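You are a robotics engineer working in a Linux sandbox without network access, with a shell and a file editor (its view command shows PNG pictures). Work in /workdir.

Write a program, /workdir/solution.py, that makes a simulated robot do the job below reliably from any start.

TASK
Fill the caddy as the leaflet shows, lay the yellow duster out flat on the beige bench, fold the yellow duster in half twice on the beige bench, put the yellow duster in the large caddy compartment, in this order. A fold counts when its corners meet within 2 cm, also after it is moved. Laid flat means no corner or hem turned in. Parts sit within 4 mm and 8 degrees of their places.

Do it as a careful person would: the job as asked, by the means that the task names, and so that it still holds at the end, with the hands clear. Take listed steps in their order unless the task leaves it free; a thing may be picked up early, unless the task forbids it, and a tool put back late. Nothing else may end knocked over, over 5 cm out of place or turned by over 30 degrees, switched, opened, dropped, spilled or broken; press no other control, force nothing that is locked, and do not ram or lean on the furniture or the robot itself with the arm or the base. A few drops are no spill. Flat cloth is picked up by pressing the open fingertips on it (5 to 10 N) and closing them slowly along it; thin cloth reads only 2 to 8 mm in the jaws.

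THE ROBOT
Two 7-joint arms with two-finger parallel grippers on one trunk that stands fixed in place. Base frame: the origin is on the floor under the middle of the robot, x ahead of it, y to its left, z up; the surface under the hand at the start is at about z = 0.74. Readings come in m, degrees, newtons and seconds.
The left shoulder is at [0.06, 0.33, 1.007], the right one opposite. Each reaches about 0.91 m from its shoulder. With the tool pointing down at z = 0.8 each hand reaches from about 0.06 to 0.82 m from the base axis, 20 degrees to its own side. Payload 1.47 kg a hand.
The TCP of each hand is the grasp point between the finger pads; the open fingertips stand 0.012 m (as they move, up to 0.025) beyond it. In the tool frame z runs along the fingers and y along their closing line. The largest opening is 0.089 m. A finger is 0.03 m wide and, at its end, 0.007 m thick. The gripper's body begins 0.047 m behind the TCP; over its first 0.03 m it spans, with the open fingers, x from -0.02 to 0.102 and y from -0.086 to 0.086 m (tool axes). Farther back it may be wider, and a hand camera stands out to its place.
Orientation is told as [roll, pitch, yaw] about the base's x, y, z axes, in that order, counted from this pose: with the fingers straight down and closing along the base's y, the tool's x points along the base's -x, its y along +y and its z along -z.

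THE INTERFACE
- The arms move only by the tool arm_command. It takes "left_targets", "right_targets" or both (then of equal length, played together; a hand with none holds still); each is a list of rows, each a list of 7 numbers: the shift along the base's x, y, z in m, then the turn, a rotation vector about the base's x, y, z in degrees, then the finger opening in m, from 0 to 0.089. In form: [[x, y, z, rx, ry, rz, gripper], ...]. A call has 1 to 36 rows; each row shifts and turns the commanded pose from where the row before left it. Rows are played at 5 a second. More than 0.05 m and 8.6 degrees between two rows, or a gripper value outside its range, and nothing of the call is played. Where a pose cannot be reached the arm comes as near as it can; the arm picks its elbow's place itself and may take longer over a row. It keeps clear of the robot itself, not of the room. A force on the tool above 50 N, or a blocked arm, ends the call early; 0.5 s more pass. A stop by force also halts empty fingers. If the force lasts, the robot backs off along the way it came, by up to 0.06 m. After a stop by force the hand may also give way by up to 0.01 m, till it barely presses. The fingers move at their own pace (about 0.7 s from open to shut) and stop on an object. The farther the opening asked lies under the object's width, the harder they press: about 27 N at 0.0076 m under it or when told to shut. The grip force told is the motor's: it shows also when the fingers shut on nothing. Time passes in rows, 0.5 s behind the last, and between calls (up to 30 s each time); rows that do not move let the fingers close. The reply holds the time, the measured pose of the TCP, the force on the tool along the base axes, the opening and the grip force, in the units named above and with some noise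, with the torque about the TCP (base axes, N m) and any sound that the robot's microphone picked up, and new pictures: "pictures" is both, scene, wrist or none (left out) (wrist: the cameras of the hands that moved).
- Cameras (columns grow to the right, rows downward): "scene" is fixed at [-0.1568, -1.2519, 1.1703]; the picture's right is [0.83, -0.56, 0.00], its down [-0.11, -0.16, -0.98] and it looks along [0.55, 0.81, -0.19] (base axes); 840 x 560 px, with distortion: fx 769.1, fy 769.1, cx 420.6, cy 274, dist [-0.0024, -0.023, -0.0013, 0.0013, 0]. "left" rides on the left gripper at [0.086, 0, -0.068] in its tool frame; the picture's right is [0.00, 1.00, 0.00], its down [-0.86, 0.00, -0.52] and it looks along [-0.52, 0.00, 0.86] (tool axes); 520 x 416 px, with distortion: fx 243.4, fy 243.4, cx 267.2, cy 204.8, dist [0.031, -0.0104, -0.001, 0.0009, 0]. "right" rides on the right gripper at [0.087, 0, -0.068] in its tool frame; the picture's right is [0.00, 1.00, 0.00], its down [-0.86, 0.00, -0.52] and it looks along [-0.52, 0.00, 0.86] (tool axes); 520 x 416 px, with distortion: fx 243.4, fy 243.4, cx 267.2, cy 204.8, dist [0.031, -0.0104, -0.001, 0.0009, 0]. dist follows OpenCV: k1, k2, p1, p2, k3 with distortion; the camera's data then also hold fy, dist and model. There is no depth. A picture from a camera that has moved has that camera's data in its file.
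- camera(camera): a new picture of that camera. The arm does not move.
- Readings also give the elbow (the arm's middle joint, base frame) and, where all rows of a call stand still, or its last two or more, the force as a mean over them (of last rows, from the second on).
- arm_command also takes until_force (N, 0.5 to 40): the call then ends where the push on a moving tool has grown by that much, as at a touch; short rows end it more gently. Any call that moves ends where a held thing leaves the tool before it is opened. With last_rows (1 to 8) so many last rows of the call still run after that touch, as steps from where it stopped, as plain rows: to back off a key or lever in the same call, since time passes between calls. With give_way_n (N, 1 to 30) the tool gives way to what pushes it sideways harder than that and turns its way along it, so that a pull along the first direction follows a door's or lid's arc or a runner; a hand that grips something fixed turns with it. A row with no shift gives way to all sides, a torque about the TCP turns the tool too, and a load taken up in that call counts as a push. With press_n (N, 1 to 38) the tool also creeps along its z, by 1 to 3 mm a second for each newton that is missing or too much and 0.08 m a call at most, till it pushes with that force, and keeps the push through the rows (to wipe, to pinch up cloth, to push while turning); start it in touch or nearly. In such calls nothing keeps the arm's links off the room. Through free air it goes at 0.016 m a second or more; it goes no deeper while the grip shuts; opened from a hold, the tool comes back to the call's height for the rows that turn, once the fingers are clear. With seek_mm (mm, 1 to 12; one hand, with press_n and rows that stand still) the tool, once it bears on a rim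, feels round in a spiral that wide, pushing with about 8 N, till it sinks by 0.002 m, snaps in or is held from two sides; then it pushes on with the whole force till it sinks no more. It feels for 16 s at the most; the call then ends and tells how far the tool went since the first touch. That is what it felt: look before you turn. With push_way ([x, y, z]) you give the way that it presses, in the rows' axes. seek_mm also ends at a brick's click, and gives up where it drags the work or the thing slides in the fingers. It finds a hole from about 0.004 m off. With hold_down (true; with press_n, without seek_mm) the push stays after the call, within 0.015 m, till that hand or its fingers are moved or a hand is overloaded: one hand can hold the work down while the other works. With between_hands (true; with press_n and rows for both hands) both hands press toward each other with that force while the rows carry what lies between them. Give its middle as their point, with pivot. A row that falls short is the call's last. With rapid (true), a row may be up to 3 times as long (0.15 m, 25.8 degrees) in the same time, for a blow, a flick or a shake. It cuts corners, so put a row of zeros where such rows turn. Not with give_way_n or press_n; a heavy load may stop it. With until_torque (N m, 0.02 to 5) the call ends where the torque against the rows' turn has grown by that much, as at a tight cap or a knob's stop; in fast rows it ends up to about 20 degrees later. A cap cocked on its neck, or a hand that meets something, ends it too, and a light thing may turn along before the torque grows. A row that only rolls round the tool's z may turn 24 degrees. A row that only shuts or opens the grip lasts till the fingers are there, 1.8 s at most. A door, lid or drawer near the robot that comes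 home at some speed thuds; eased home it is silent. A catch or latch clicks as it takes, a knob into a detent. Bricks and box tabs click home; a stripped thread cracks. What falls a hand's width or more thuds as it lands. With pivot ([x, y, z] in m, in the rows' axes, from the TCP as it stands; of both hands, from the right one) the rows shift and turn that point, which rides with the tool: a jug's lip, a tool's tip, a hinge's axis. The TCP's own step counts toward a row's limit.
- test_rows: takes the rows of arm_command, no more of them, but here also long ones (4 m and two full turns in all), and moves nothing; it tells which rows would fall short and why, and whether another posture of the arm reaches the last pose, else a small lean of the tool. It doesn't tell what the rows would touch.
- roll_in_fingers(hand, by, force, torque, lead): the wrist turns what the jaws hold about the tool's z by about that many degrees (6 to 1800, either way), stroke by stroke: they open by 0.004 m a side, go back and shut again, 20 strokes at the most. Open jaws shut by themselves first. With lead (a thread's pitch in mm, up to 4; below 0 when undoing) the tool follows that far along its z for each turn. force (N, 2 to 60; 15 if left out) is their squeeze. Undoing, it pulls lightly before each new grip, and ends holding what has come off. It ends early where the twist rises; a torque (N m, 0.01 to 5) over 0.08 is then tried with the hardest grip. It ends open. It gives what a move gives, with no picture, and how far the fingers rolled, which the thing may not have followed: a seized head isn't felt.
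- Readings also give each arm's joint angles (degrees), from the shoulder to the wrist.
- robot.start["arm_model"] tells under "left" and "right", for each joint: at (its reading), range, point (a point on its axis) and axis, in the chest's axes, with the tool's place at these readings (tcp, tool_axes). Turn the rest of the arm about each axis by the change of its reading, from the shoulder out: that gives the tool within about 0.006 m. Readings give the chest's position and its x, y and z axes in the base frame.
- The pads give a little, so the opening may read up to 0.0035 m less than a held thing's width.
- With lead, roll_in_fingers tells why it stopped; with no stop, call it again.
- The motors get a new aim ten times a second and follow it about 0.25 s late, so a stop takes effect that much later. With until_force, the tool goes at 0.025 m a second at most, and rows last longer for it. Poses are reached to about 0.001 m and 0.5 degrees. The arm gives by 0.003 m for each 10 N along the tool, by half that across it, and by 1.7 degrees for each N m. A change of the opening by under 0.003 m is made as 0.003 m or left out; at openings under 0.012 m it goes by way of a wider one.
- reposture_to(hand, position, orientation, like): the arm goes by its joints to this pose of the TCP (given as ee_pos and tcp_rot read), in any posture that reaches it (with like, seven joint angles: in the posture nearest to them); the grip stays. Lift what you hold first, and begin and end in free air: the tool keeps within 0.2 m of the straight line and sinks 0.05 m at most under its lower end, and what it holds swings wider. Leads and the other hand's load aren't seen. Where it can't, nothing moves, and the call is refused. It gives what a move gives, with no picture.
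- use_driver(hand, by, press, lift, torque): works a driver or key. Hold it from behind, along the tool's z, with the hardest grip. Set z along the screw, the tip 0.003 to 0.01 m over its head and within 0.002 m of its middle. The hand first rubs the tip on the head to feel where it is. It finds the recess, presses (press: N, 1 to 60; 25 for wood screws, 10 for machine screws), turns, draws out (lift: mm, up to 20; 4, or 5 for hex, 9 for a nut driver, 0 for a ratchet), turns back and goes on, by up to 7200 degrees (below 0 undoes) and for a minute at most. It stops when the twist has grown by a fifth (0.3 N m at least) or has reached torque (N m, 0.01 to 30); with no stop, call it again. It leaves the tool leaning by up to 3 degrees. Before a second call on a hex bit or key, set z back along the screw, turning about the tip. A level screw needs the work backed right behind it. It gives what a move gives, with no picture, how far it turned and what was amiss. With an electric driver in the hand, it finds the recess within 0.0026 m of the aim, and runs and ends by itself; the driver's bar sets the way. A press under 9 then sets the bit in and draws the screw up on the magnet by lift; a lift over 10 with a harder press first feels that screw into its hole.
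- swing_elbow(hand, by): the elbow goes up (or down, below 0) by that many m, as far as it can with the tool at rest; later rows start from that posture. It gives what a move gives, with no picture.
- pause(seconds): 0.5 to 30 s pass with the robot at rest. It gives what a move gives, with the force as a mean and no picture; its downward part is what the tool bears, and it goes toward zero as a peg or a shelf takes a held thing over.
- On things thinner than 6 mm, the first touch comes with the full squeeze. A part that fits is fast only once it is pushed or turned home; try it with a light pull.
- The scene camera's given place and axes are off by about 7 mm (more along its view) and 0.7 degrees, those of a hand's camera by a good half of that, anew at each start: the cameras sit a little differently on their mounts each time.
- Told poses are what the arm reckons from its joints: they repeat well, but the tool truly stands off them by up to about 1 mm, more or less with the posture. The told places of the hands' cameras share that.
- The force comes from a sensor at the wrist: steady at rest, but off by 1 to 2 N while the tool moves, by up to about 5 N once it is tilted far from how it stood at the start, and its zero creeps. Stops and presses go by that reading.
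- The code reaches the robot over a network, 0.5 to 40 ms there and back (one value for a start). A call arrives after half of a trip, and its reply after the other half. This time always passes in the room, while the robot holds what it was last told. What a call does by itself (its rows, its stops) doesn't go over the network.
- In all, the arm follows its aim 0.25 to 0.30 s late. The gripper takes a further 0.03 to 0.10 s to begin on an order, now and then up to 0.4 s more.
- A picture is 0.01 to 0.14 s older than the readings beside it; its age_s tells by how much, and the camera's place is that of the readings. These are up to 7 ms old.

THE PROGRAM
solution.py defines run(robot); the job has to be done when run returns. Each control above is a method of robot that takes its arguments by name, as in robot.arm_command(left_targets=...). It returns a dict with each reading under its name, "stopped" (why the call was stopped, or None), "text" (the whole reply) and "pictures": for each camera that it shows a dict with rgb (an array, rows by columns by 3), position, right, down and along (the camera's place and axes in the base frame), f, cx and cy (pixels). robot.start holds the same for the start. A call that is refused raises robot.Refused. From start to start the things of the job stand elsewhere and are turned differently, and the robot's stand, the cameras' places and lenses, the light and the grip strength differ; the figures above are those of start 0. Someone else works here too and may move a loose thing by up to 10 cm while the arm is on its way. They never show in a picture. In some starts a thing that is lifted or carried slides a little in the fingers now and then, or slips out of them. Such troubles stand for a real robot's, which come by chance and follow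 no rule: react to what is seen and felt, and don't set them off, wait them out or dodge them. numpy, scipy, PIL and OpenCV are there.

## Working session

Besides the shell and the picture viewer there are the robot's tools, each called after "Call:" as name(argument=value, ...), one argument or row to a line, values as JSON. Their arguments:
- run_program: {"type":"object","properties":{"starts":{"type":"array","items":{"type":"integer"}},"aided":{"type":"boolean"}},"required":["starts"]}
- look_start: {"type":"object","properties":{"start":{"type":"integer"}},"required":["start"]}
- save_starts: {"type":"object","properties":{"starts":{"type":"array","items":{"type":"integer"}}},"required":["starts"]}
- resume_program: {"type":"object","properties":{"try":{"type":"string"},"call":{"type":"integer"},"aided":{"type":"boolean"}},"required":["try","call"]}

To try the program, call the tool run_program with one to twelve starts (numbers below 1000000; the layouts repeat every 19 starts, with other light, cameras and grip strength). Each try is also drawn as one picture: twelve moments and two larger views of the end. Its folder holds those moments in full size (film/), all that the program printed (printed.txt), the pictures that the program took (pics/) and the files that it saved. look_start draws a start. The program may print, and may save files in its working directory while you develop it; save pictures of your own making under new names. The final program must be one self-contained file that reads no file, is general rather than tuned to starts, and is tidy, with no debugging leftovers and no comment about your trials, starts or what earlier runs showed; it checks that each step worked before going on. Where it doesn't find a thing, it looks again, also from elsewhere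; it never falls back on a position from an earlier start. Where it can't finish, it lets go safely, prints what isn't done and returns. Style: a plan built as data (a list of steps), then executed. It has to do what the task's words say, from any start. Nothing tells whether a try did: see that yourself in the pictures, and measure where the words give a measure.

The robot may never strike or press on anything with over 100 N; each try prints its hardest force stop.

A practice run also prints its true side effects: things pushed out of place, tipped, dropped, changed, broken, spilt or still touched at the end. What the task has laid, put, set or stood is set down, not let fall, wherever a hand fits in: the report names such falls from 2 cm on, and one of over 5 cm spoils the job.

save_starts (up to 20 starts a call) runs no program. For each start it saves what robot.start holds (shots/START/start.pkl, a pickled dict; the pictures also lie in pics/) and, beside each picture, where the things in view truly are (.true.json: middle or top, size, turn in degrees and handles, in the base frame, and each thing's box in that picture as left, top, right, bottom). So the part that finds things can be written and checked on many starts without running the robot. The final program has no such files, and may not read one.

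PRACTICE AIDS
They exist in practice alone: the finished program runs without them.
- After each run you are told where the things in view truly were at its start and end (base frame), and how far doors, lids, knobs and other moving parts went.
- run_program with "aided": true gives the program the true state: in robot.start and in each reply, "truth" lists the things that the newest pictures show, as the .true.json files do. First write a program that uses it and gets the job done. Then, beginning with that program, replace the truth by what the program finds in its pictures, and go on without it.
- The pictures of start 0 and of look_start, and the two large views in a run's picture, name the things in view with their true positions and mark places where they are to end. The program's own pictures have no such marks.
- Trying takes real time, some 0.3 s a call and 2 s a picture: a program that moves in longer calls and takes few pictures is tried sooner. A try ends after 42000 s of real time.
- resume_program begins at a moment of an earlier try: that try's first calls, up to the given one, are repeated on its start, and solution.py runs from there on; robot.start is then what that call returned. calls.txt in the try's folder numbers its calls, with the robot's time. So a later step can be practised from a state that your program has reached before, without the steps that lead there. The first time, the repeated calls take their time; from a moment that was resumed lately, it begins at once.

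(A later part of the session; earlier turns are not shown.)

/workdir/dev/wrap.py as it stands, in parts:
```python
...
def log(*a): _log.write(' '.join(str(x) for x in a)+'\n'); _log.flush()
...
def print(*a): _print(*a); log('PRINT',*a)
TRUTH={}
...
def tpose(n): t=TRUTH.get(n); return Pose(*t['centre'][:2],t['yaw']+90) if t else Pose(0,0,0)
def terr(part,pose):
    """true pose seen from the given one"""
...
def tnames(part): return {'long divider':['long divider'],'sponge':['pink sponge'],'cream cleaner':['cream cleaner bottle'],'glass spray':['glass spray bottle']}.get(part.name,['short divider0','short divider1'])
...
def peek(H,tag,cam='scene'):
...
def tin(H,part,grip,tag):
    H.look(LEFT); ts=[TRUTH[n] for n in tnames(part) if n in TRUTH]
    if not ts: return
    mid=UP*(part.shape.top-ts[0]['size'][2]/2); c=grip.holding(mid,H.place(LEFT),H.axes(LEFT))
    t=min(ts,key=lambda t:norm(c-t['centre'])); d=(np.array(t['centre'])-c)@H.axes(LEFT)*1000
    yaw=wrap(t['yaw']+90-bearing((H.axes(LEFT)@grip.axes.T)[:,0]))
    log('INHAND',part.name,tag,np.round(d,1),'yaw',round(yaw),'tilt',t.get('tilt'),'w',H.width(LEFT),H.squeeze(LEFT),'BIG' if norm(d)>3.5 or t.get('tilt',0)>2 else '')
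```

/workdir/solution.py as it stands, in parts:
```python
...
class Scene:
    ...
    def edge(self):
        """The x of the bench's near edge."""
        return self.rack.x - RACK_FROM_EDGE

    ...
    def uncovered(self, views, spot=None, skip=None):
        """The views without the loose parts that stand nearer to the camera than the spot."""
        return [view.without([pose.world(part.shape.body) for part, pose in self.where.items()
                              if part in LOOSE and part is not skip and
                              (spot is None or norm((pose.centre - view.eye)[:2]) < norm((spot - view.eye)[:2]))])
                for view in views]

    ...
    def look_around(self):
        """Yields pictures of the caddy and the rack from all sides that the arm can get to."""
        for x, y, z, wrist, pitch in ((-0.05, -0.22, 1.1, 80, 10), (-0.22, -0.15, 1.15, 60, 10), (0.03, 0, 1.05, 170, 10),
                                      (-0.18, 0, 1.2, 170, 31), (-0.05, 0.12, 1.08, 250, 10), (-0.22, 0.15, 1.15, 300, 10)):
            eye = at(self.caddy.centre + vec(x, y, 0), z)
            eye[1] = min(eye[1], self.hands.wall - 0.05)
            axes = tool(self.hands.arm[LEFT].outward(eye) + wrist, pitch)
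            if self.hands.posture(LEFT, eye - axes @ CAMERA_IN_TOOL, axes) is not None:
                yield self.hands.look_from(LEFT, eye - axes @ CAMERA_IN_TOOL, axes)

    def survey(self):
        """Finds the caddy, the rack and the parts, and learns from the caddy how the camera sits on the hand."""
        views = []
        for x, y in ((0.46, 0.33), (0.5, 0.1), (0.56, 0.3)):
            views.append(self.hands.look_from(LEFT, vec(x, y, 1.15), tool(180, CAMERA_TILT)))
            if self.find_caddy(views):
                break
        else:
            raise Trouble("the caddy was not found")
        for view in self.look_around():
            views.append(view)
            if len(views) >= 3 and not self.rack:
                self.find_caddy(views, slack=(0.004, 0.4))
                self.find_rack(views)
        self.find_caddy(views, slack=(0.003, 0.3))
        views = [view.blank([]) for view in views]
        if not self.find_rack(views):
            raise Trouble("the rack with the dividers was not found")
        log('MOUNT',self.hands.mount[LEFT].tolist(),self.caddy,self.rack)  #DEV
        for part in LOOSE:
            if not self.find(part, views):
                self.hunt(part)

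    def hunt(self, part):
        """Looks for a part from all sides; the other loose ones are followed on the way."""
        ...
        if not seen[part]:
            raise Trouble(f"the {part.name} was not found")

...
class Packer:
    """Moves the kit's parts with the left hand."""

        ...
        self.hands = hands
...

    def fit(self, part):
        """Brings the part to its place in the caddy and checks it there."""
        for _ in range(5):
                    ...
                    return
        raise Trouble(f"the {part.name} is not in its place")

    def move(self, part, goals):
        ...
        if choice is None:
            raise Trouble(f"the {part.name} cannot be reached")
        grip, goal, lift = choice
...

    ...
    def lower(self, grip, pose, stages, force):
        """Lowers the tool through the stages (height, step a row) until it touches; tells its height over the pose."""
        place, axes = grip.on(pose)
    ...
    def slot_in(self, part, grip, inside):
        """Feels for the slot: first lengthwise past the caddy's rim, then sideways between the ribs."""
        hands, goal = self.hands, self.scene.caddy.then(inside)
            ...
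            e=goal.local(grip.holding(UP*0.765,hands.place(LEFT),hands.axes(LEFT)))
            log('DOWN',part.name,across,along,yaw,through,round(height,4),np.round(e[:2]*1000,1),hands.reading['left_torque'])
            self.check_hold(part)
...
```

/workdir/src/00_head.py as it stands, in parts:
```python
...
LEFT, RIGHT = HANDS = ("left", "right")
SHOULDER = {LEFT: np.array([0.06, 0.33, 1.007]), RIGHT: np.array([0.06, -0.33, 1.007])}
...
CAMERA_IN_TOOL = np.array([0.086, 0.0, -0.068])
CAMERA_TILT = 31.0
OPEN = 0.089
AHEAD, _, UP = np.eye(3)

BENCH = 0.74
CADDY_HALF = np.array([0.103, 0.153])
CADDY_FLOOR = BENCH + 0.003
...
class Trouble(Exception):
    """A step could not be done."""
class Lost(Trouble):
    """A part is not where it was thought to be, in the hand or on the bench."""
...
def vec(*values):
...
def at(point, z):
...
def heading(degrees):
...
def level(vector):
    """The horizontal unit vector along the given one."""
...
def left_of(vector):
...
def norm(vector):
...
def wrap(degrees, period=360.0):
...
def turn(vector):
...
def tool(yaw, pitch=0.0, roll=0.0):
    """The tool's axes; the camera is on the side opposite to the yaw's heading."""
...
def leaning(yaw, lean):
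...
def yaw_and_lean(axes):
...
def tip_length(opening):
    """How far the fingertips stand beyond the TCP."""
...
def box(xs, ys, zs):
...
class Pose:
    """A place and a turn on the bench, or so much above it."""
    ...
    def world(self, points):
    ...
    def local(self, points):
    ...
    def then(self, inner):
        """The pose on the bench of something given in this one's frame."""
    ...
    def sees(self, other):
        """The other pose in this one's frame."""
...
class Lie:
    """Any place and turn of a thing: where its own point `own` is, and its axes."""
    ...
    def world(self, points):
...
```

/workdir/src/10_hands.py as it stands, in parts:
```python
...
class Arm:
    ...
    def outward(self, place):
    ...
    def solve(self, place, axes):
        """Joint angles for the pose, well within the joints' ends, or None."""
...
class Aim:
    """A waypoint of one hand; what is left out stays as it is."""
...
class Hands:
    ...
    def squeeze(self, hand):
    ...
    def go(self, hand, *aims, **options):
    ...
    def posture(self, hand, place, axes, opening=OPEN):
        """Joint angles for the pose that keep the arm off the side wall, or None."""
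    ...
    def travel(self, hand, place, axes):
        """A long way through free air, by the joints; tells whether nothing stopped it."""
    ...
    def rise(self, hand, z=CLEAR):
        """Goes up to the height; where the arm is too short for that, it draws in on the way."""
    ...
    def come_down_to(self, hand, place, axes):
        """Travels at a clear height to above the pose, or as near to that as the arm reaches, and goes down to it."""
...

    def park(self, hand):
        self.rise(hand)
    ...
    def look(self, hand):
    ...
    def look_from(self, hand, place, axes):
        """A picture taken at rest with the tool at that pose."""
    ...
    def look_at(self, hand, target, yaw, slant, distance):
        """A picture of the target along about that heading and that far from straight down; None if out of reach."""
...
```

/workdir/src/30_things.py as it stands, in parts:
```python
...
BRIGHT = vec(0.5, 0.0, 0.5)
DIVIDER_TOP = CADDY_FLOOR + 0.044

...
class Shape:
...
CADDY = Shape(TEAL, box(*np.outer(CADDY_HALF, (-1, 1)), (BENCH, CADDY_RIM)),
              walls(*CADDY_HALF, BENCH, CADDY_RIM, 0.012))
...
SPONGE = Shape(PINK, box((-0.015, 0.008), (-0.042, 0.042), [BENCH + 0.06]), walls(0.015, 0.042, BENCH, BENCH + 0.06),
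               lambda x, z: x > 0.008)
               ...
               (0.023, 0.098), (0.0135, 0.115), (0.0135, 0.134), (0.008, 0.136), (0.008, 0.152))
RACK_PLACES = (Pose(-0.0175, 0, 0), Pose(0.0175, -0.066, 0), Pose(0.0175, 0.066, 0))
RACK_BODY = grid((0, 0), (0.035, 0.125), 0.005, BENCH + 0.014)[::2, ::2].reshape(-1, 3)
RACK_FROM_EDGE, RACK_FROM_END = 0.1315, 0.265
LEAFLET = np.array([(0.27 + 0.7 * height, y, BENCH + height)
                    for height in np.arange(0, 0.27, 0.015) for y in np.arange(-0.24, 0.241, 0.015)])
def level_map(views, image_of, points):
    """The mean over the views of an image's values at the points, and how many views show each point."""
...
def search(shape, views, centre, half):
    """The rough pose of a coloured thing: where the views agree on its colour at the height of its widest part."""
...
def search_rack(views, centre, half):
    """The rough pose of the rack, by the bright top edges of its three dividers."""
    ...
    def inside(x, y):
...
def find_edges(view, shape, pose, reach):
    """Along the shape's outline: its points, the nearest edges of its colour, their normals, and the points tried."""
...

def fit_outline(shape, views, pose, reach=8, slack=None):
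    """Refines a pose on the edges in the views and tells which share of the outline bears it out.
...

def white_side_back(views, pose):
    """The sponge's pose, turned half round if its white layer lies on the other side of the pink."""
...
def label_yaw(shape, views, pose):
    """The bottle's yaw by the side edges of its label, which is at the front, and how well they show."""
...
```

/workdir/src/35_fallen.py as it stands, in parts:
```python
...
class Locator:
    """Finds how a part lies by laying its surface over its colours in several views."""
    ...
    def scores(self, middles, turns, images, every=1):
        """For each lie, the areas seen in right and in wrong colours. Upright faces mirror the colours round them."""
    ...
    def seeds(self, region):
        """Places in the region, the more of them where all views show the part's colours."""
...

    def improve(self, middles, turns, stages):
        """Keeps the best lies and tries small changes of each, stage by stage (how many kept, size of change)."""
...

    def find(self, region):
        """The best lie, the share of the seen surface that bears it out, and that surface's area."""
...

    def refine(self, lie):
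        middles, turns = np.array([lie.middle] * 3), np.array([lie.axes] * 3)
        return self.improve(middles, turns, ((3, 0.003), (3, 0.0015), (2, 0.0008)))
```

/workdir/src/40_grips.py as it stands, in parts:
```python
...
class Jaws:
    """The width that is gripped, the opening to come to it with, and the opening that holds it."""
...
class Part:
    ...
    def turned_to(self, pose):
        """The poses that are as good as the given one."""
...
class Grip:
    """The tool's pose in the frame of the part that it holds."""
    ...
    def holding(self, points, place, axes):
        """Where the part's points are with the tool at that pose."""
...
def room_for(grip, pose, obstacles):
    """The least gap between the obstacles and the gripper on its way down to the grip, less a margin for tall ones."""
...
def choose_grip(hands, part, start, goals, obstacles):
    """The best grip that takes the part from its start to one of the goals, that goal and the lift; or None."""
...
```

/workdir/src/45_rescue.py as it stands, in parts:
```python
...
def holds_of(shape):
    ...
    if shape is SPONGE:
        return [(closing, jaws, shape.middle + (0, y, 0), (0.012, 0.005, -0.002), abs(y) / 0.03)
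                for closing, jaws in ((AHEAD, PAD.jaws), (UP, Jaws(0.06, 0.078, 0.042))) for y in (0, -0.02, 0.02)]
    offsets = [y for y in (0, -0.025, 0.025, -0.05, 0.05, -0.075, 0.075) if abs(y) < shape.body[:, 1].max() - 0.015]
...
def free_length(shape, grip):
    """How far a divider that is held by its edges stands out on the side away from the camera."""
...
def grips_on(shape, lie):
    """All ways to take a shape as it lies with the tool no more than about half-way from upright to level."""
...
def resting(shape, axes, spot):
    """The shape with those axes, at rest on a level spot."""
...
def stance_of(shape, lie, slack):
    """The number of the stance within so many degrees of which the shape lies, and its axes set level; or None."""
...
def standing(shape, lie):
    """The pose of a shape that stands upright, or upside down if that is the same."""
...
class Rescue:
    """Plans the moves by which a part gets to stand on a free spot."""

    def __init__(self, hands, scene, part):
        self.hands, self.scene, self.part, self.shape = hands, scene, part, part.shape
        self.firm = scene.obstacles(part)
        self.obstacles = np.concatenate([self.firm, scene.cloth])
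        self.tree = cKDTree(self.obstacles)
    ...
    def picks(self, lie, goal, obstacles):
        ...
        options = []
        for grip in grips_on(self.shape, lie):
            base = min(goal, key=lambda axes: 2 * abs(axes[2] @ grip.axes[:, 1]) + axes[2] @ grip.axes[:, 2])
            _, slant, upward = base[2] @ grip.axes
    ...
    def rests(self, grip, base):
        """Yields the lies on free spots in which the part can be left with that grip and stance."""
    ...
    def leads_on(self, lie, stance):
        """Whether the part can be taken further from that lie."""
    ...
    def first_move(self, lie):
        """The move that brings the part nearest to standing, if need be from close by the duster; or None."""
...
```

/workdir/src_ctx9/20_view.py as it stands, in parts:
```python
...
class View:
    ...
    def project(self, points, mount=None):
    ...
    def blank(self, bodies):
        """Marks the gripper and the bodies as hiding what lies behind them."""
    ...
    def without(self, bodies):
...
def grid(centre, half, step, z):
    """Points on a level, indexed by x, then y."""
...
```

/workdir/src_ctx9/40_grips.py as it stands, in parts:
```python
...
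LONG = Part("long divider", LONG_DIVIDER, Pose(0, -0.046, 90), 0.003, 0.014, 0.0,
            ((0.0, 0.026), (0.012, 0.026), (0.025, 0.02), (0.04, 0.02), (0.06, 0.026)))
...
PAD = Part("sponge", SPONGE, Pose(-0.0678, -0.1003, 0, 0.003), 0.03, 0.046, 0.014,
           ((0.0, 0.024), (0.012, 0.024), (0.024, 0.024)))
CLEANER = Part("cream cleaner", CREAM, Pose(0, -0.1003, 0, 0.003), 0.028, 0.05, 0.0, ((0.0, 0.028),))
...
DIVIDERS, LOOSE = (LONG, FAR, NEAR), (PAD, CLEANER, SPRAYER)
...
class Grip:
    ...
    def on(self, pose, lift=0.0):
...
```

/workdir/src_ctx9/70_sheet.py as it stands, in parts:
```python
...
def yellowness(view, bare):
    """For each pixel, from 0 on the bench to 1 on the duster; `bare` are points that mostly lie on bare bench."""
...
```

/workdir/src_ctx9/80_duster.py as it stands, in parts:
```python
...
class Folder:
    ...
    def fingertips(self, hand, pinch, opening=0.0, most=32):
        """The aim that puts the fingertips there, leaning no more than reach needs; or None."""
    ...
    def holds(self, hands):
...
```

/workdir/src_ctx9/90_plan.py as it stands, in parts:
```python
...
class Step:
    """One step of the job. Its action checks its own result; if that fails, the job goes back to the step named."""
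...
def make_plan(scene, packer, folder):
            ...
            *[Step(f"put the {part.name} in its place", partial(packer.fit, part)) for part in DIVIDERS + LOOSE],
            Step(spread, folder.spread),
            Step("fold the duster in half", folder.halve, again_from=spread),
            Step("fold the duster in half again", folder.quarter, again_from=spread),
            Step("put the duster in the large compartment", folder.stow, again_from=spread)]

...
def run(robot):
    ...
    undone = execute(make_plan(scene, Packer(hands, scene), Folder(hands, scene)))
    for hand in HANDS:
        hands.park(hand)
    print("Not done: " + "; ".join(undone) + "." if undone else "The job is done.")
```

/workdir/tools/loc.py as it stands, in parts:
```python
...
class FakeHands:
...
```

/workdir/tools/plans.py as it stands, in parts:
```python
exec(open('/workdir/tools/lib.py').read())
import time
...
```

```bash
cd /workdir && python - <<'E'
p='src/30_things.py'; s=open(p).read()
a=s.index('def fit_outline'); b=s.index('def white_side_back')
s=s[:a]+'''def fit_outline(shape, views, pose, reach=8, slack=None, lifted=False):
    """Refines a pose on the edges in the views and tells which share of the outline bears it out.

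    With `slack` (m, degrees) the views' camera mount is refined too, by about that much; with `lifted`, the height."""
    start = views[0].mount.copy()
    spread = np.repeat(slack, 3) if slack else np.ones(0)
    state = np.concatenate([[pose.x, pose.y, pose.yaw, pose.lift, 0.0], np.zeros(len(spread))])
    guess, unit = state.copy(), np.concatenate([[0.001, 0.001, 0.5, 0.001, 0.2], spread])
    doubt = np.concatenate([[0.02, 0.02, 0.01 if shape.round else 10.0, 0.01 if lifted else 1e-6, 0.3], spread])

    def misses(values):
        mount = start + values[5:] if slack else start
        return np.concatenate([((view.project(Pose(*values[:4]).world(points), mount) - edges) * normals).sum(1)
                               + values[4] for view, (points, edges, normals, _) in zip(views, found)])

    def cost(values):
        return np.concatenate([misses(values) * weights, (values - guess) / doubt])

    for its_reach in (reach, (reach + 2) / 2, 2, 2):
        found = [find_edges(view, shape, Pose(*state[:4]), its_reach) for view in views]
        if sum(len(points) for points, *_ in found) < 8:
            return pose, 0.0
        for width in (its_reach, its_reach / 2, its_reach / 4):
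            weights = 1 / np.sqrt(1 + (misses(state) / width) ** 2)
            state = least_squares(cost, state, x_scale=unit, max_nfev=6).x
        if slack:
            views[0].mount[:] = start + state[5:]
    return Pose(*state[:4]), float((np.abs(misses(state)) < 1.2).sum() / sum(tried for *_, tried in found))


'''+s[b:]
s=s.replace("RACK_PLACES =","RIBS = np.concatenate([box((-0.039, -0.029, 0.029, 0.039), (-0.145, -0.056, -0.05), BENCH + vec(0.012, 0.024)),\n                       box((-0.095, 0.095), (-0.051, -0.041), BENCH + vec(0.012, 0.024, 0.035, 0.046))])\nRACK_PLACES =")
s=s.replace("RACK_BODY = grid((0, 0), (0.035, 0.125), 0.005, BENCH + 0.014)","RACK_BODY = grid((0, 0), (0.035, 0.125), 0.005, RACK_TOP)").replace("DIVIDER_TOP = CADDY_FLOOR + 0.044","DIVIDER_TOP, RACK_TOP = CADDY_FLOOR + 0.044, BENCH + 0.014")
open(p,'w').write(s)

p='src/35_fallen.py'; s=open(p).read()
s=s[:s.index("\n    def refine(")]
a=s.index("    def improve("); b=s.index("    def find(")
s=s[:a]+'''    def improve(self, middles, turns, kept, size):
        """Keeps so many of the best lies and tries changes of about that size on each."""
        images = [cv2.GaussianBlur(image, (0, 0), max(400 * size, 0.8)) for image in self.images]

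        def merits():
            right, wrong = self.scores(middles, turns, images, 5 if size > 0.004 else 1)
            return right - wrong * min(0.002 / size, 1)

        best, firsts = np.argsort(-merits())[:kept], np.arange(kept) * 24
        for _ in range(12):
            steps = self.random.normal(size=(kept * 24, 6)) * self.random.random((kept * 24, 6)) ** 2 * 2 * size
            spins = turn(steps[:, 3:] * 1500)
            steps[firsts], spins[firsts], spins[firsts + 1] = 0, np.eye(3), turn(AHEAD * 180)
            middles, turns = np.repeat(middles[best], 24, 0) + steps[:, :3], np.repeat(turns[best], 24, 0) @ spins
            best = firsts + merits().reshape(kept, 24).argmax(1)
        return middles[best], turns[best]

    def find(self, region):
        """The best lie in the region; None unless enough surface is seen, and nearly all of it in the right colours."""
        middles = self.seeds(region)
        turns = Rotation.from_quat(self.random.normal(size=(len(middles), 4))).as_matrix()
        for kept, size in ((32, 0.012), (16, 0.006), (6, 0.003), (3, 0.0015), (2, 0.0008)):
            middles, turns = self.improve(middles, turns, kept, size)
        right, wrong = self.scores(middles, turns, self.images)
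        best = np.argmax(right - wrong)
        log('LOCATE',round(right[best]*1e4),round(right[best]/(right+wrong)[best],2),middles[best],round(math.degrees(math.acos(turns[best][2,2]))))  #DEV
        found = right[best] > max(0.001, 2 * wrong[best])
        return Lie(middles[best], turns[best], self.shape.middle) if found else None
'''
open(p,'w').write(s)

p='src/45_rescue.py'; s=open(p).read()
s=s.replace('''        return [(closing, jaws, shape.middle + (0, y, 0), (0.012, 0.005, -0.002), abs(y) / 0.03)
                for closing, jaws in ((AHEAD, PAD.jaws), (UP, Jaws(0.06, 0.078, 0.042))) for y in (0, -0.02, 0.02)]''','''        return [(closing, jaws, shape.middle + (0, y, 0), (0.012, 0.005, -0.002), cost + abs(y) / 0.03)
                for closing, jaws, offsets, cost in ((AHEAD, PAD.jaws, (0, -0.02, 0.02), 0),
                                                     (UP, Jaws(0.06, 0.078, 0.042), (0, -0.02, 0.02), 0),
                                                     (ACROSS, Jaws(0.084, OPEN, 0.066), (0,), 2)) for y in offsets]''')
s=s.replace("        self.firm = scene.obstacles(part)\n","        self.firm = np.concatenate([scene.obstacles(part), scene.caddy.world(RIBS)])\n")
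s=s.replace('''    def __init__(self, hands, scene, part):
        self.hands, self.scene, self.part, self.shape = hands, scene, part, part.shape
''','''    def __init__(self, hands, scene, part, shunned=None):
        self.hands, self.scene, self.part, self.shape, self.shunned = hands, scene, part, part.shape, shunned
''')
s=s.replace('''        for grip in grips_on(self.shape, lie):
            base''','''        for grip in (grip for grip in grips_on(self.shape, lie) if grip.jaws != self.shunned):
            base''')
s=s.rstrip('\n')+'''

    def stand_for(self, grip):
        """A lie on a free spot in which a part that is held from above can be stood."""
        for goal in self.rests(grip, np.eye(3)):
            if self.leads_on(goal, 0):
                return goal
        raise Trouble(f"there is no room to set the {self.part.name} down")

    def drag(self, lie):
        """A touch of the shut fingertips on the part, and the shift that takes it to where it has more room."""
        body = lie.world(self.shape.body)
        hindrances = cKDTree(self.firm[self.firm[:, 2] > min(body[:, 2].max(), BENCH + 0.04), :2])

        def room_after(shift):
            gaps = [np.minimum(hindrances.query(moved[:, :2])[0], self.scene.edge_gap(moved) + 0.01)
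                    for moved in (body + shift / 2, body + shift)]
            return -np.exp(-np.concatenate(gaps) / 0.015).sum()

        shift = max((0.04 * heading(angle) for angle in range(0, 360, 15)), key=room_after)
        near = body[np.linalg.norm((body - lie.middle)[:, :2], axis=1) < 0.026]
        spot = at(lie.middle - 0.15 * shift * self.shape.round, near[:, 2].max() + 0.008)
        for lean, yaw in product((0, 15, 30, 40), range(0, 360, 30)):
            axes = leaning(yaw, left_of(level(shift)) * lean)
            place = spot - tip_length(0.0) * axes[:, 2]
            touch = Grip((place - lie.middle) @ lie.axes + lie.own, lie.axes.T @ axes, Jaws(0.0, 0.0, 0.0))
            if all(self.room(touch, replace(lie, middle=lie.middle + way), self.firm) > 0.003 for way in (0, shift)):
                return touch, shift
        raise Trouble(f"the {self.part.name} lies where it cannot be taken")
'''
open(p,'w').write(s)
p='src/00_head.py'; s=open(p).read()
s=s.replace("AHEAD, _, UP = np.eye(3)","AHEAD, ACROSS, UP = np.eye(3)")
open(p,'w').write(s)
p='src/10_hands.py'; s=open(p).read()
s=s.replace('''    def park(self, hand):''','''    def holds(self, hand):
        return self.width(hand) > 0.0015 and self.squeeze(hand) > 1.2

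    def let_go(self, hand):
        """Sets down what the hand may hold, right under it, and opens it."""
        if self.holds(hand):
            self.go(hand, Aim(at(self.aim[hand].place, BENCH + 0.03)), step=0.004, until_force=3.0)
            self.grip([hand], min(self.width(hand) + 0.025, OPEN))

    def park(self, hand):''')
open(p,'w').write(s)
E
cat > src/50_scene.py <<'E'


# ---------------------------------------------------------------- keeping track of the kit

class Scene:
    """Where the caddy, the rack and the parts stand or lie, as last seen by the left hand's camera."""

    def __init__(self, hands):
        self.hands = hands
        self.caddy = self.rack = None
        self.where, self.fallen = {}, {}
        self.cloth = np.zeros((0, 3))

    @property
    def edge(self):
        """The x of the bench's near edge."""
        return self.rack.x - RACK_FROM_EDGE

    def edge_gap(self, points):
        """How far the points lie within the bench's near edge and left end."""
        return np.minimum(points[:, 0] - self.edge, self.rack.y + RACK_FROM_END - points[:, 1])

    def bench(self, step):
        """Points on the bench between its near edge and the leaflet."""
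        return self.rack.world(grid((0.065, RACK_FROM_END - 0.48), (0.195, 0.48), step, BENCH))

    def in_caddy(self, points):
        return np.all(abs(self.caddy.local(points)[..., :2]) < CADDY_HALF, -1)

    def ground(self, point):
        """The point on the bench or on the caddy's floor under the given one."""
        return at(point, CADDY_FLOOR if self.in_caddy(point) else BENCH)

    def home(self, part):
        return self.caddy.then(part.home)

    def forget(self, part):
        self.where.pop(part, None)
        self.fallen.pop(part, None)

    def bodies(self, skip):
        return [pose.world(part.shape.body) for part, pose in {**self.where, **self.fallen}.items() if part is not skip]

    def obstacles(self, skip=None):
        return np.concatenate([self.rack.world(LEAFLET), self.rack.world(RACK_BODY), self.caddy.world(CADDY.body),
                               *self.bodies(skip)])

    def free_spots(self, obstacles):
        """The roomiest places on the bench and in the large compartment that are well within reach."""
        spots, chosen = self.bench(0.01).reshape(-1, 3), []
        room = np.minimum(cKDTree(obstacles[:, :2]).query(spots[:, :2])[0], self.edge_gap(spots) + 0.01)
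        reach = np.linalg.norm((spots - SHOULDER[LEFT])[:, :2], axis=1)
        merit = np.minimum(room, 0.09) - 0.2 * np.maximum(abs(reach - 0.45) - 0.1, 0) - 0.02 * reach
        merit[(room < 0.04) | self.in_caddy(spots) & (self.caddy.local(spots)[:, 1] < 0)] = -1
        while len(chosen) < 6 and merit.max() > -1:
            chosen.append(self.ground(spots[merit.argmax()]))
            merit[np.linalg.norm(spots - chosen[-1], axis=1) < 0.07] = -1
        return chosen

    def note_cloth(self, views):
        """Notes where the duster may be: all of the bench beside the caddy that looks yellow or is not seen."""
        points = self.bench(0.012).reshape(-1, 3)
        yellow, count = level_map(views, lambda view: yellowness(view, points), points)
        points = points[((yellow > 0.45) | (count == 0)) & (self.rack.local(points)[:, 1] < -0.17)]
        self.cloth = np.concatenate([points + UP * height for height in (0.005, 0.02, 0.035)])

    def uncovered(self, views, spot=None, skip=None):
        """The views without the loose parts that stand nearer to the camera than the spot."""
        return [view.without([pose.world(part.shape.body) for part, pose in {**self.where, **self.fallen}.items()
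                              if part in LOOSE and part is not skip and
                              (spot is None or norm((pose.centre - view.eye)[:2]) < norm((spot - view.eye)[:2]))])
                for view in views]

    def find_caddy(self, views, slack=None):
        views = self.uncovered(views)
        pose, support = fit_outline(CADDY, views, self.caddy, 14 if slack else 5, slack) if self.caddy else (None, 0)
        if support < 0.6:
            pose = search(CADDY, views, (0.6, 0.35), (0.3, 0.45))
            pose, support = fit_outline(CADDY, views, pose, 14, slack) if pose else (None, 0)
        if support < (0.6 if self.caddy else 0.2):
            return False
        self.where.update({part: pose.then(self.caddy.sees(its_pose))
                           for part, its_pose in self.where.items() if self.in_caddy(its_pose.centre)})
        self.caddy = pose
        return True

    def find_rack(self, views):
        self.rack = search_rack(views, (self.caddy.x - 0.16, self.caddy.y), (0.2, 0.3))
        if self.rack:
            self.hands.wall = self.rack.y + 0.28
            self.where.update((part, self.rack.then(place)) for part, place in zip(DIVIDERS, RACK_PLACES))
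        return self.rack is not None

    def follow(self, part, views, reach=5, lifted=False):
        """Refines the part's pose if it is seen standing at about its last known place."""
        if part not in self.where:
            return False
        pose = self.where[part]
        pose, support = fit_outline(part.shape, self.uncovered(views, pose.centre, part), pose, reach, lifted=lifted)
        log('follow',part.name,len(views),round(support,2),pose,terr(part,pose))  #DEV
        if support > 0.4:
            self.where[part] = pose
        return support > 0.4

    def find(self, part, views):
        """Searches the bench for a loose part that stands."""
        if part is not PAD and PAD in self.where:
            views = [view.without([self.where[PAD].world(SPONGE.body)]) for view in views]
        pose = search(part.shape, views, (self.rack.x + 0.03, self.rack.y - 0.12), (0.2, 0.42))
        if pose is None:
            return False
        pose.lift = self.ground(pose.centre)[2] - BENCH
        pose, support = fit_outline(part.shape, views, pose, 5)
        if support > 0.4:
            self.where[part] = white_side_back(views, pose) if part is PAD else pose
        return support > 0.4

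    def locate(self, part, views, region):
        """How the part lies in the region, whichever way up; or None."""
        views = [view.without([self.rack.world(LEAFLET), *self.bodies(part)]) for view in views]
        return Locator(part.shape, views, self.caddy, self.bench(0.015).reshape(-1, 3)).find(region)

    def study(self, part, near, views=()):
        """Looks closely at a part near a point, and notes how it stands or lies; tells whether it is there."""
        self.forget(part)
        shape, views = part.shape, [*self.close_ups(near, (180, 100, 260, 30, 330)), *views]
        self.find_caddy(views)
        lie = self.locate(part, views, grid(near, (0.08, 0.08), 0.004, BENCH))
        if lie is None:
            return False
        log('STUDY',part.name,tlie(part,lie))  #DEV
        stance, axes = stance_of(shape, lie, 7)
        for height in (self.ground(lie.middle)[2], RACK_TOP) if stance is not None else ():
            rested = resting(shape, axes, at(lie.middle, height))
            if abs(rested.middle[2] - lie.middle[2]) < 0.006:
                lie = rested
                if stance == 0:
                    self.where[part] = standing(shape, lie)
                break
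        if not self.follow(part, views, 8):
            self.forget(part)
            self.fallen[part] = lie
        return True

    def close_ups(self, target, wrists):
        """Pictures of the target from several sides, each given by its angle to the arm's outward direction."""
        out = self.hands.arm[LEFT].outward(target)
        views = [self.hands.look_at(LEFT, target, out + wrist, 35, 0.3) for wrist in wrists]
        return [view for view in views if view]

    def look_around(self):
        """Yields pictures of the caddy and the rack from all sides that the arm can get to."""
        for x, y, z, wrist, pitch in ((-0.05, -0.22, 1.1, 80, 10), (-0.22, -0.15, 1.15, 60, 10),
                                      (0.03, 0, 1.05, 170, 10), (-0.18, 0, 1.2, 170, 31),
                                      (-0.05, 0.12, 1.08, 250, 10), (-0.22, 0.15, 1.15, 300, 10)):
            eye = at(self.caddy.centre + vec(x, y, 0), z)
            eye[1] = min(eye[1], self.hands.wall - 0.05)
            axes = tool(self.hands.arm[LEFT].outward(eye) + wrist, pitch)
            if self.hands.posture(LEFT, eye - axes @ CAMERA_IN_TOOL, axes) is not None:
                yield self.hands.look_from(LEFT, eye - axes @ CAMERA_IN_TOOL, axes)

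    def survey(self):
        """Finds the caddy, the rack and the parts, and learns from the caddy how the camera sits on the hand."""
        views = []
        for x, y in ((0.46, 0.33), (0.5, 0.1), (0.56, 0.3)):
            views.append(self.hands.look_from(LEFT, vec(x, y, 1.15), tool(180, CAMERA_TILT)))
            if self.find_caddy(views):
                break
        else:
            raise Trouble("the caddy was not found")
        for view in self.look_around():
            views.append(view)
            if len(views) >= 3 and not self.rack:
                self.find_caddy(views, slack=(0.004, 0.4))
                self.find_rack(views)
        self.find_caddy(views, slack=(0.003, 0.3))
        views = [view.blank([]) for view in views]
        if not self.find_rack(views):
            raise Trouble("the rack with the dividers was not found")
        log('MOUNT',self.hands.mount[LEFT].tolist(),self.caddy,self.rack)  #DEV
        self.note_cloth(views)
        for part in [part for part in LOOSE if not self.find(part, views)]:
            self.hunt(part)

    def hunt(self, wanted):
        """Looks for a part from all sides, then farther off; other loose parts that have moved are found too."""
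        self.hands.rise(LEFT)
        self.hands.grip([LEFT], OPEN)
        views = list(self.look_around())
        self.find_caddy(views)
        self.note_cloth(views)
        moved = [part for part in LOOSE if part in self.where and not self.follow(part, views)]
        for part in moved:
            self.forget(part)
        for part in dict.fromkeys([wanted, *moved]):
            for x, y in ((0, 0), (0, -0.42), (-0.04, 0.15)):
                if y:
                    views += self.close_ups(self.rack.world((x, y, BENCH)), (180, 90, 300))
                lie = self.locate(part, views, self.bench(0.006))
                if lie and self.study(part, lie.middle, views):
                    break
            else:
                raise Trouble(f"the {part.name} was not found")

    def read_label(self, part):
        """Walks round a bottle until an edge of its label shows well; gives the pictures taken."""
        views, out = [], self.hands.arm[LEFT].outward(self.where[part].centre)
        for wrist in (180, 90, 270, 30, 330, 135, 225):
            view = self.hands.look_at(LEFT, at(self.where[part].centre, BENCH + 0.07), out + wrist, 40, 0.3)
            if view is None:
                continue
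            if not self.follow(part, [view], 8):
                raise Lost(f"the {part.name} is not where it was")
            views.append(view)
            pose = self.where[part]
            pose.yaw, strength = label_yaw(part.shape, self.uncovered(views, pose.centre, part), pose)
            if strength > 0.5 and len(views) > 1:
                break
        return views
E
cat > src/60_caddy.py <<'E'


# ---------------------------------------------------------------- filling the caddy

SLOT_SEARCH = ((0, 0, 0), (0.8, 0, 0), (-0.8, 0, 0), (0, 0.7, 0), (0, -0.7, 0), (1.6, 0, 0), (-1.6, 0, 0))
MEETING = Aim(vec(0.42, 0.06, 1.0), tool(-90, -45))


class Packer:
    """Moves the kit's parts with the left hand."""

    def __init__(self, hands, scene):
        self.hands = hands
        self.scene = scene
        self.shunned = None

    def fit(self, part):
        """Brings the part to its place in the caddy and checks it there."""
        scene, corrections = self.scene, 0
        for _ in range(24):
            try:
                if part in scene.fallen:
                    self.rescue(part)
                elif part not in scene.where:
                    scene.hunt(part)
                elif not self.within(part, 0.015, 25):
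                    self.move(part)
                elif self.sits_right(part, corrections):
                    return
                else:
                    corrections += 1
                    (self.correct if part in LOOSE and self.within(part, 0.015, 25) else self.move)(part)
            except Lost as lost:
                print(f"Looking again: {lost}.")
                scene.forget(part)
        raise Trouble(f"the {part.name} is not in its place")

    def review(self):
        """Checks that the loose parts are still in their places, and puts right what is not."""
        self.hands.rise(LEFT)
        self.hands.grip([LEFT], OPEN)
        views = self.views_of(CLEANER)
        for part in [part for part in LOOSE if not (self.measure(part, views) and self.within(part, 0.003, 7))]:
            self.fit(part)

    def within(self, part, distance, angle):
        miss = self.scene.home(part).sees(self.scene.where[part])
        return norm(miss.centre) < distance and abs(wrap(miss.yaw, 180 if part in DIVIDERS else 360)) < angle

    def views_of(self, part):
        """Pictures of a part's place in the caddy from three sides, by which the caddy is found anew."""
        target = at(self.scene.home(part).centre, BENCH + 0.06)
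        out = self.hands.arm[LEFT].outward(target)
        views = self.scene.close_ups(target, (60 - out, 180, 300 - out))
        self.scene.find_caddy(views)
        return views

    def measure(self, part, views):
        """Measures how the part stands at about its last known place; tells whether it does."""
        scene = self.scene
        if not scene.follow(part, views, 8, lifted=part in DIVIDERS):
            return False
        pose = scene.where[part]
        if part.shape.round:
            yaw, strength = label_yaw(part.shape, scene.uncovered(views, pose.centre, part), pose)
            log('label',round(strength,2))  #DEV
            pose.yaw = yaw if strength > 0.2 else pose.yaw
        log('SITS',part.name,scene.home(part).sees(pose),'true',terr(part,tpose('caddy').then(part.home)))  #DEV
        return True

    def sits_right(self, part, corrections):
        if not self.measure(part, self.views_of(part)):
            raise Lost(f"the {part.name} does not stand where it was put")
        ease = 1.5 if part in DIVIDERS else min(1 + 0.25 * corrections, 1.5)
        return self.within(part, 0.0022 * ease, 4.5 * ease)

    def choose(self, part):
        scene = self.scene
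        return choose_grip(self.hands, part, scene.where[part], part.turned_to(scene.home(part)), scene.obstacles(part))

    def move(self, part):
        """Takes a standing part and puts it in its place. One that cannot be taken so is treated as fallen."""
        hands, scene = self.hands, self.scene
        views = scene.read_label(part) if part.shape.round else []
        choice = self.choose(part)
        if choice is None:
            pose = scene.where.pop(part)
            scene.fallen[part] = Lie(pose.world(part.shape.middle), pose.axes, part.shape.middle)
            return
        grip, goal, lift = choice
        log('PLAN',part.name,scene.where[part],goal,lift,grip.point,yaw_and_lean(grip.axes))  #DEV
        self.take(part, grip, lift, views)
        tin(hands,part,grip,'lifted')  #DEV
        hands.travel(LEFT, *grip.on(goal, lift))
        self.check_hold(part, grip)
        self.put(part, grip, scene.caddy.sees(goal), lift)

    def take(self, part, grip, lift, views):
        hands, scene = self.hands, self.scene
        planned = scene.where[part]
        hands.come_down_to(LEFT, *grip.on(planned, 0.12))
        for up in (0.12, 0.05):
            hands.go(LEFT, Aim(*grip.on(scene.where[part], up)), Aim())
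            view = hands.look(LEFT)
            if not scene.follow(part, [view]) or norm(scene.where[part].centre - planned.centre) > 0.008:
                raise Lost(f"the {part.name} is not where it was")
        if views:
            scene.follow(part, [view, *views])
        pose = scene.where[part]
        hands.grip([LEFT], grip.jaws.approach, 4)
        if part in DIVIDERS and room_for(grip, pose, scene.caddy.world(CADDY.body)) < 0.003:
            self.lower(grip, pose, [(0.023, 0.002)], 3.0)
            for opening in (0.024, 0.034, grip.jaws.approach):
                hands.grip([LEFT], opening)
        self.close_on(part, grip, pose)
        self.lift_off(part, grip, pose, lift)

    def close_on(self, part, grip, pose):
        if self.lower(grip, pose, [(0.0, 0.004)], 3.0) > 0.004:
            raise Lost(f"the fingers do not get down round the {part.name}")
        self.hands.grip([LEFT], grip.jaws.shut, 4)
        tin(self.hands,part,grip,'gripped')  #DEV

    def lift_off(self, part, grip, pose, lift):
        self.scene.forget(part)
        self.hands.shift(LEFT, UP * 0.03, step=0.01)
        self.hands.go(LEFT, Aim(*grip.on(pose, lift)))
        self.check_hold(part, grip)

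    def check_hold(self, part, grip, hand=LEFT):
        if self.hands.holds(hand) and self.hands.width(hand) > grip.jaws.width + 0.008:
            self.hands.let_go(hand)
        if not self.hands.holds(hand):
            log('LOST',part.name,self.hands.place(hand),self.hands.width(hand),self.hands.squeeze(hand))  #DEV
            raise Lost(f"the {part.name} is not in the hand")

    def lower(self, grip, pose, stages, force):
        """Lowers the tool through the stages (height, step a row) until it touches; tells its height over the pose."""
        place, axes = grip.on(pose)
        heights = [self.hands.aim[LEFT].place[2] - place[2]]
        self.hands.go(LEFT, Aim(place + UP * heights[0], axes))
        for height, step in stages:
            heights += list(np.linspace(heights[-1], height, max(math.ceil((heights[-1] - height) / step), 0) + 1)[1:])
        self.hands.go(LEFT, *[Aim(place + UP * height) for height in heights], until_force=force)
        return self.hands.place(LEFT)[2] - place[2]

    def slot_in(self, part, grip, inside):
        """Feels for the slot: first lengthwise past the caddy's rim, then sideways between the ribs."""
        hands, goal = self.hands, self.scene.caddy.then(inside)
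        ribs = 0.043 if part is LONG else 0.021
        if part is not LONG:
            off_wall = self.scene.caddy.then(replace(inside, y=inside.y + 0.002))
            self.lower(grip, off_wall, [(0.04, 0.003), (0.034, 0.005)], 2.0)
        for across, along, yaw in SLOT_SEARCH:
            aim = goal.then(Pose(across / 1000, along / 1000, yaw))
            height = self.lower(grip, aim, [(ribs + 0.007, 0.002), (ribs - 0.004, 0.0008)], 2.0)
            if not hands.reading["stopped"]:
                height = self.lower(grip, aim, [(0.01, 0.003), (-0.005, 0.0015)], 4.0)
            log('DOWN',part.name,across,along,yaw,round(height,4),hands.reading['left_torque'])  #DEV
            self.check_hold(part, grip)
            if height < ribs - 0.004:
                return True
            hands.shift(LEFT, UP * (0.007 if part is LONG else 0.004))
        return False

    def put(self, part, grip, inside, lift):
        hands, scene = self.hands, self.scene
        hands.go(LEFT, Aim(*grip.on(scene.caddy.then(inside), min(lift, 0.1))), Aim())
        view = hands.look(LEFT)
        scene.find_caddy([view.without([grip.holding(part.shape.body, hands.place(LEFT), hands.axes(LEFT))])])
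        goal = scene.caddy.then(inside)
        hands.go(LEFT, Aim(*grip.on(goal, 0.068)))
        self.check_hold(part, grip)
        if part in LOOSE:
            self.lower(grip, goal, [(0.016, 0.005), (-0.005, 0.0015)], 2.0)
        elif not self.slot_in(part, grip, inside):
            tin(hands,part,grip,'blocked')  #DEV
            self.lift_off(part, grip, goal, 0.12)
            return self.set_aside(part, grip)
        self.release(part, grip, goal)

    def release(self, part, grip, goal):
        hands = self.hands
        tin(hands,part,grip,'down')  #DEV
        self.check_hold(part, grip)
        hands.grip([LEFT], grip.jaws.width + (0.005 if part is PAD else 0.01))
        hands.shift(LEFT, UP * 0.04, step=0.02)
        hands.go(LEFT, Aim(*grip.on(goal, 0.12), OPEN))
        self.scene.where[part] = goal

    def correct(self, part):
        """Shifts a loose part that stands nearly right, without lifting it out."""
        choice = self.choose(part)
        if choice is None:
            raise Trouble(f"the {part.name} cannot be reached")
        (grip, goal, _), start = choice, self.scene.where[part]
        self.hands.come_down_to(LEFT, *grip.on(start, 0.06))
        self.hands.grip([LEFT], grip.jaws.approach, 4)
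        self.close_on(part, grip, start)
        self.hands.go(LEFT, Aim(*grip.on(start, 0.005)), Aim(*grip.on(goal, 0.005)), step=0.003, spin=4.0)
        self.lower(grip, goal, [(-0.005, 0.001)], 2.0)
        self.release(part, grip, goal)

    def rescue(self, part):
        """Brings a fallen part a move nearer to standing on a free spot."""
        lie, plans = self.scene.fallen[part], Rescue(self.hands, self.scene, part, self.shunned)
        move, self.shunned = plans.first_move(lie), None
        if move is None:
            return self.drag(part, lie, *plans.drag(lie))
        grip, goal, lift = move
        log('RESCUE',part.name,grip.jaws,grip.point,yaw_and_lean(grip.on(lie)[1]),goal and (goal.middle,yaw_and_lean(grip.on(goal)[1])),lift)  #DEV
        if not self.reach_for(grip, lie, 0.006 * (grip.jaws is EDGES)):
            self.shunned = grip.jaws
            raise Lost(f"the fingers do not get down round the {part.name}")
        if self.hands.reading["stopped"]:
            growth = tip_length(grip.jaws.width) - tip_length(grip.jaws.approach)
            self.hands.shift(LEFT, -growth * self.hands.axes(LEFT)[:, 2])
        self.hands.grip([LEFT], grip.jaws.shut, 4)
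        tin(self.hands,part,grip,'gripped')  #DEV
        self.lift_off(part, grip, lie, lift or 0.09)
        tin(self.hands,part,grip,'lifted')  #DEV
        if goal is None:
            return self.set_aside(part, self.hand_over(part, grip))
        self.hands.travel(LEFT, *grip.on(goal, lift))
        self.set_down(part, grip, goal)

    def reach_for(self, grip, lie, beyond):
        """Goes to the grip along the tool's axis, and so much beyond, or to a touch; tells whether it got near."""
        hands, (place, axes) = self.hands, grip.on(lie)
        hands.rise(LEFT)
        hands.grip([LEFT], grip.jaws.approach, 4)
        hands.come_down_to(LEFT, place - 0.05 * axes[:, 2], axes)
        ways = np.concatenate([np.arange(-0.046, -0.015, 0.004), np.linspace(-0.015, beyond, 20)])
        hands.go(LEFT, *[Aim(place + way * axes[:, 2]) for way in ways], until_force=2.5)
        short = (place - hands.place(LEFT)) @ axes[:, 2]
        log('REACH',round(short,4),hands.reading['stopped'])  #DEV
        if short > 0.009:
            hands.go(LEFT, Aim(place - 0.05 * axes[:, 2]), step=0.01)
        return short <= 0.009

    def drag(self, part, lie, touch, shift):
        """Draws a part along with the shut fingertips."""
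        hands = self.hands
        log('DRAG',part.name,shift,yaw_and_lean(touch.on(lie)[1]))  #DEV
        if self.reach_for(touch, lie, 0.022):
            hands.shift(LEFT, shift, step=0.004, press_n=3.0, push_way=[0, 0, -1])
            hands.shift(LEFT, UP * 0.04, step=0.01)
        hands.rise(LEFT)
        hands.grip([LEFT], OPEN)
        self.scene.study(part, lie.middle + shift)

    def hand_over(self, part, grip):
        """The right hand holds a divider by its free end while the left changes from its edges to its faces."""
        hands, shape = self.hands, part.shape
        toward, _, deeper = MEETING.axes.T
        length = free_length(shape, grip)
        middle = MEETING.place + (tip_length(EDGES.width) - 0.003) * deeper
        end, flat = middle - (length - 0.018 + tip_length(FACES.width)) * toward, tool(90, -45)
        upright, flat = flat, turn(toward * -90) @ flat
        hands.come_down_to(LEFT, MEETING.place, MEETING.axes)
        self.check_hold(part, grip)
        try:
            hands.grip([RIGHT], 0.04)
            hands.come_down_to(RIGHT, end - 0.06 * toward, flat)
            hands.go(RIGHT, Aim(end), step=0.004, until_force=3.0)
            tin(hands,part,grip,'meeting'); peek(hands,'meet'); hands.look(RIGHT)  #DEV
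            hands.grip([RIGHT], 0.0, 4)
            self.check_hold(part, grip, RIGHT)
            hands.grip([LEFT], EDGES.approach + 0.006)
            hands.shift(LEFT, -0.06 * deeper, step=0.015)
            hands.move({RIGHT: [Aim(end, upright)], LEFT: [Aim(opening=0.03)]})
            hands.go(LEFT, Aim(middle - (tip_length(FACES.width) - 0.004) * deeper), step=0.004, until_force=3.0)
            hands.grip([LEFT], 0.0, 4)
            peek(hands,'met'); hands.look(RIGHT)  #DEV
            if hands.holds(LEFT):
                hands.grip([RIGHT], 0.03)
            hands.shift(RIGHT, -0.07 * toward, step=0.015)
        finally:
            hands.let_go(RIGHT)
            hands.park(RIGHT)
        height = shape.middle[2] - 0.004 + tip_length(FACES.width)
        grip = Grip(vec(0.0, shape.body[:, 1].max() - length, height), tool(90), FACES)
        self.check_hold(part, grip)
        tin(hands,part,grip,'handed')  #DEV
        return grip

    def set_aside(self, part, grip):
        """Stands the part in the hand on a free spot, to be taken anew from there."""
        goal = Rescue(self.hands, self.scene, part).stand_for(grip)
        log('ASIDE',part.name,goal.middle,yaw_and_lean(grip.on(goal)[1]))  #DEV
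        self.hands.come_down_to(LEFT, *grip.on(goal, 0.09))
        self.set_down(part, grip, goal)

    def set_down(self, part, grip, goal):
        """Sets the part down on a free spot. A divider first settles on its edge between the loosened fingers."""
        hands = self.hands
        self.check_hold(part, grip)
        self.lower(grip, goal, [(0.03, 0.005), (-0.015, 0.0015)], 2.0)
        tin(hands,part,grip,'down')  #DEV
        self.check_hold(part, grip)
        for opening in (0.007, 0.0, 0.007) if part in DIVIDERS else ():
            hands.grip([LEFT], opening)
        hands.grip([LEFT], grip.jaws.approach, 4)
        hands.shift(LEFT, -0.05 * hands.axes(LEFT)[:, 2], step=0.01)
        hands.rise(LEFT)
        hands.grip([LEFT], OPEN)
        self.scene.study(part, goal.middle)
E
python - <<'E'
p='/workdir/src/90_plan.py'; s=open(p).read()
s=s.replace('''            Step(spread, folder.spread),''','''            Step("check the filled caddy", packer.review),
            Step(spread, folder.spread),''')
s=s.replace('''folder.stow, again_from=spread)]''','''folder.stow, again_from=spread),
            Step("check the caddy once more", packer.review)]''')
s=s.replace('''    for hand in HANDS:
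        hands.park(hand)''','''    for hand in HANDS:
        hands.let_go(hand)
        hands.park(hand)''')
open(p,'w').write(s)
p='/workdir/dev/wrap.py'; s=open(p).read()
s=s.replace("mid=UP*(part.shape.top-ts[0]['size'][2]/2)","mid=part.shape.middle")
s+='''def tlie(part,lie):
    ts=[TRUTH[n] for n in tnames(part) if n in TRUTH]
    if not ts: return ''
    t=min(ts,key=lambda t:norm(lie.middle-t['centre']))
    return f"at {np.round(lie.middle,3)} err {np.round((lie.middle-t['centre'])*1000,1)} tilt {math.degrees(math.acos(np.clip(lie.axes[2,2],-1,1))):.0f}/{t['tilt']}"
'''
open(p,'w').write(s)
p='/workdir/tools/lib.py'; s=open(p).read()
s+="def log(*a): pass\nterr=tlie=lambda *a:''\n"
open(p,'w').write(s)
E
sed -i 's/\[:-4\]/[:-5]/' dev/c.py; cat dev/e.py; cat > /tmp/t.py <<'E'
__name__='x'
exec(open('/workdir/tools/loc.py').read())
H=FakeHands(Pose(0.5,0.255,0))
toward,_,deeper=MEETING.axes.T
print(toward,deeper,H.posture(LEFT,MEETING.place,MEETING.axes),H.posture(LEFT,MEETING.place-0.06*deeper,MEETING.axes))
for length in (0.073,0.1,0.175):
  end=MEETING.place+0.02*deeper-(length+0.006)*toward
  for a in (0,90,-90):
    ax=turn(toward*a)@tool(90,-45)
    print(length,a,ax[:,0],[None if j is None else np.round(j).astype(int).tolist() for j in (H.arm[RIGHT].solve(end,ax),H.arm[RIGHT].solve(end-0.07*toward,ax))])
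E
python /tmp/t.py
```

```text
def run(robot):
    H=Hands(robot); S=Scene(H); F=Folder(H,S)
    H.park(RIGHT)
    S.survey(); log('MOUNT',H.mount[LEFT].tolist())
    S.where={p:q for p,q in S.where.items() if q.y>S.caddy.y-0.2}
    log('SPOT',F.work_spot())
    print(execute(make_plan(S,Packer(H,S),F)[7:],1))
[-0.      0.7071 -0.7071] [ 0.     -0.7071 -0.7071] [ 20.4911 -15.1152   0.     137.505   54.9628  53.9953  77.8915] [ 12.3848 -20.0734   0.     134.9836  50.1055  64.1877  79.7484]
0.073 0 [-0.     -0.7071 -0.7071] [[27, -14, 0, 131, 52, 52, 88], [19, -20, 0, 128, 48, 64, 90]]
0.073 90 [-1. -0.  0.] [None, None]
0.073 -90 [ 1. -0. -0.] [[27, -14, 0, 131, 52, 52, -2], [19, -20, 0, 128, 48, 64, 0]]
0.1 0 [-0.     -0.7071 -0.7071] [[24, -17, 0, 130, 51, 57, 89], [15, -21, 0, 126, 47, 69, 90]]
0.1 90 [-1. -0.  0.] [None, None]
0.1 -90 [ 1. -0. -0.] [[24, -17, 0, 130, 51, 57, -1], [15, -21, 0, 126, 47, 69, 0]]
0.175 0 [-0.     -0.7071 -0.7071] [[15, -21, 0, 126, 47, 70, 90], [5, -23, 0, 119, 45, 82, 89]]
0.175 90 [-1. -0.  0.] [None, None]
0.175 -90 [ 1. -0. -0.] [[15, -21, 0, 126, 47, 70, 0], [5, -23, 0, 119, 45, 82, -1]]
```

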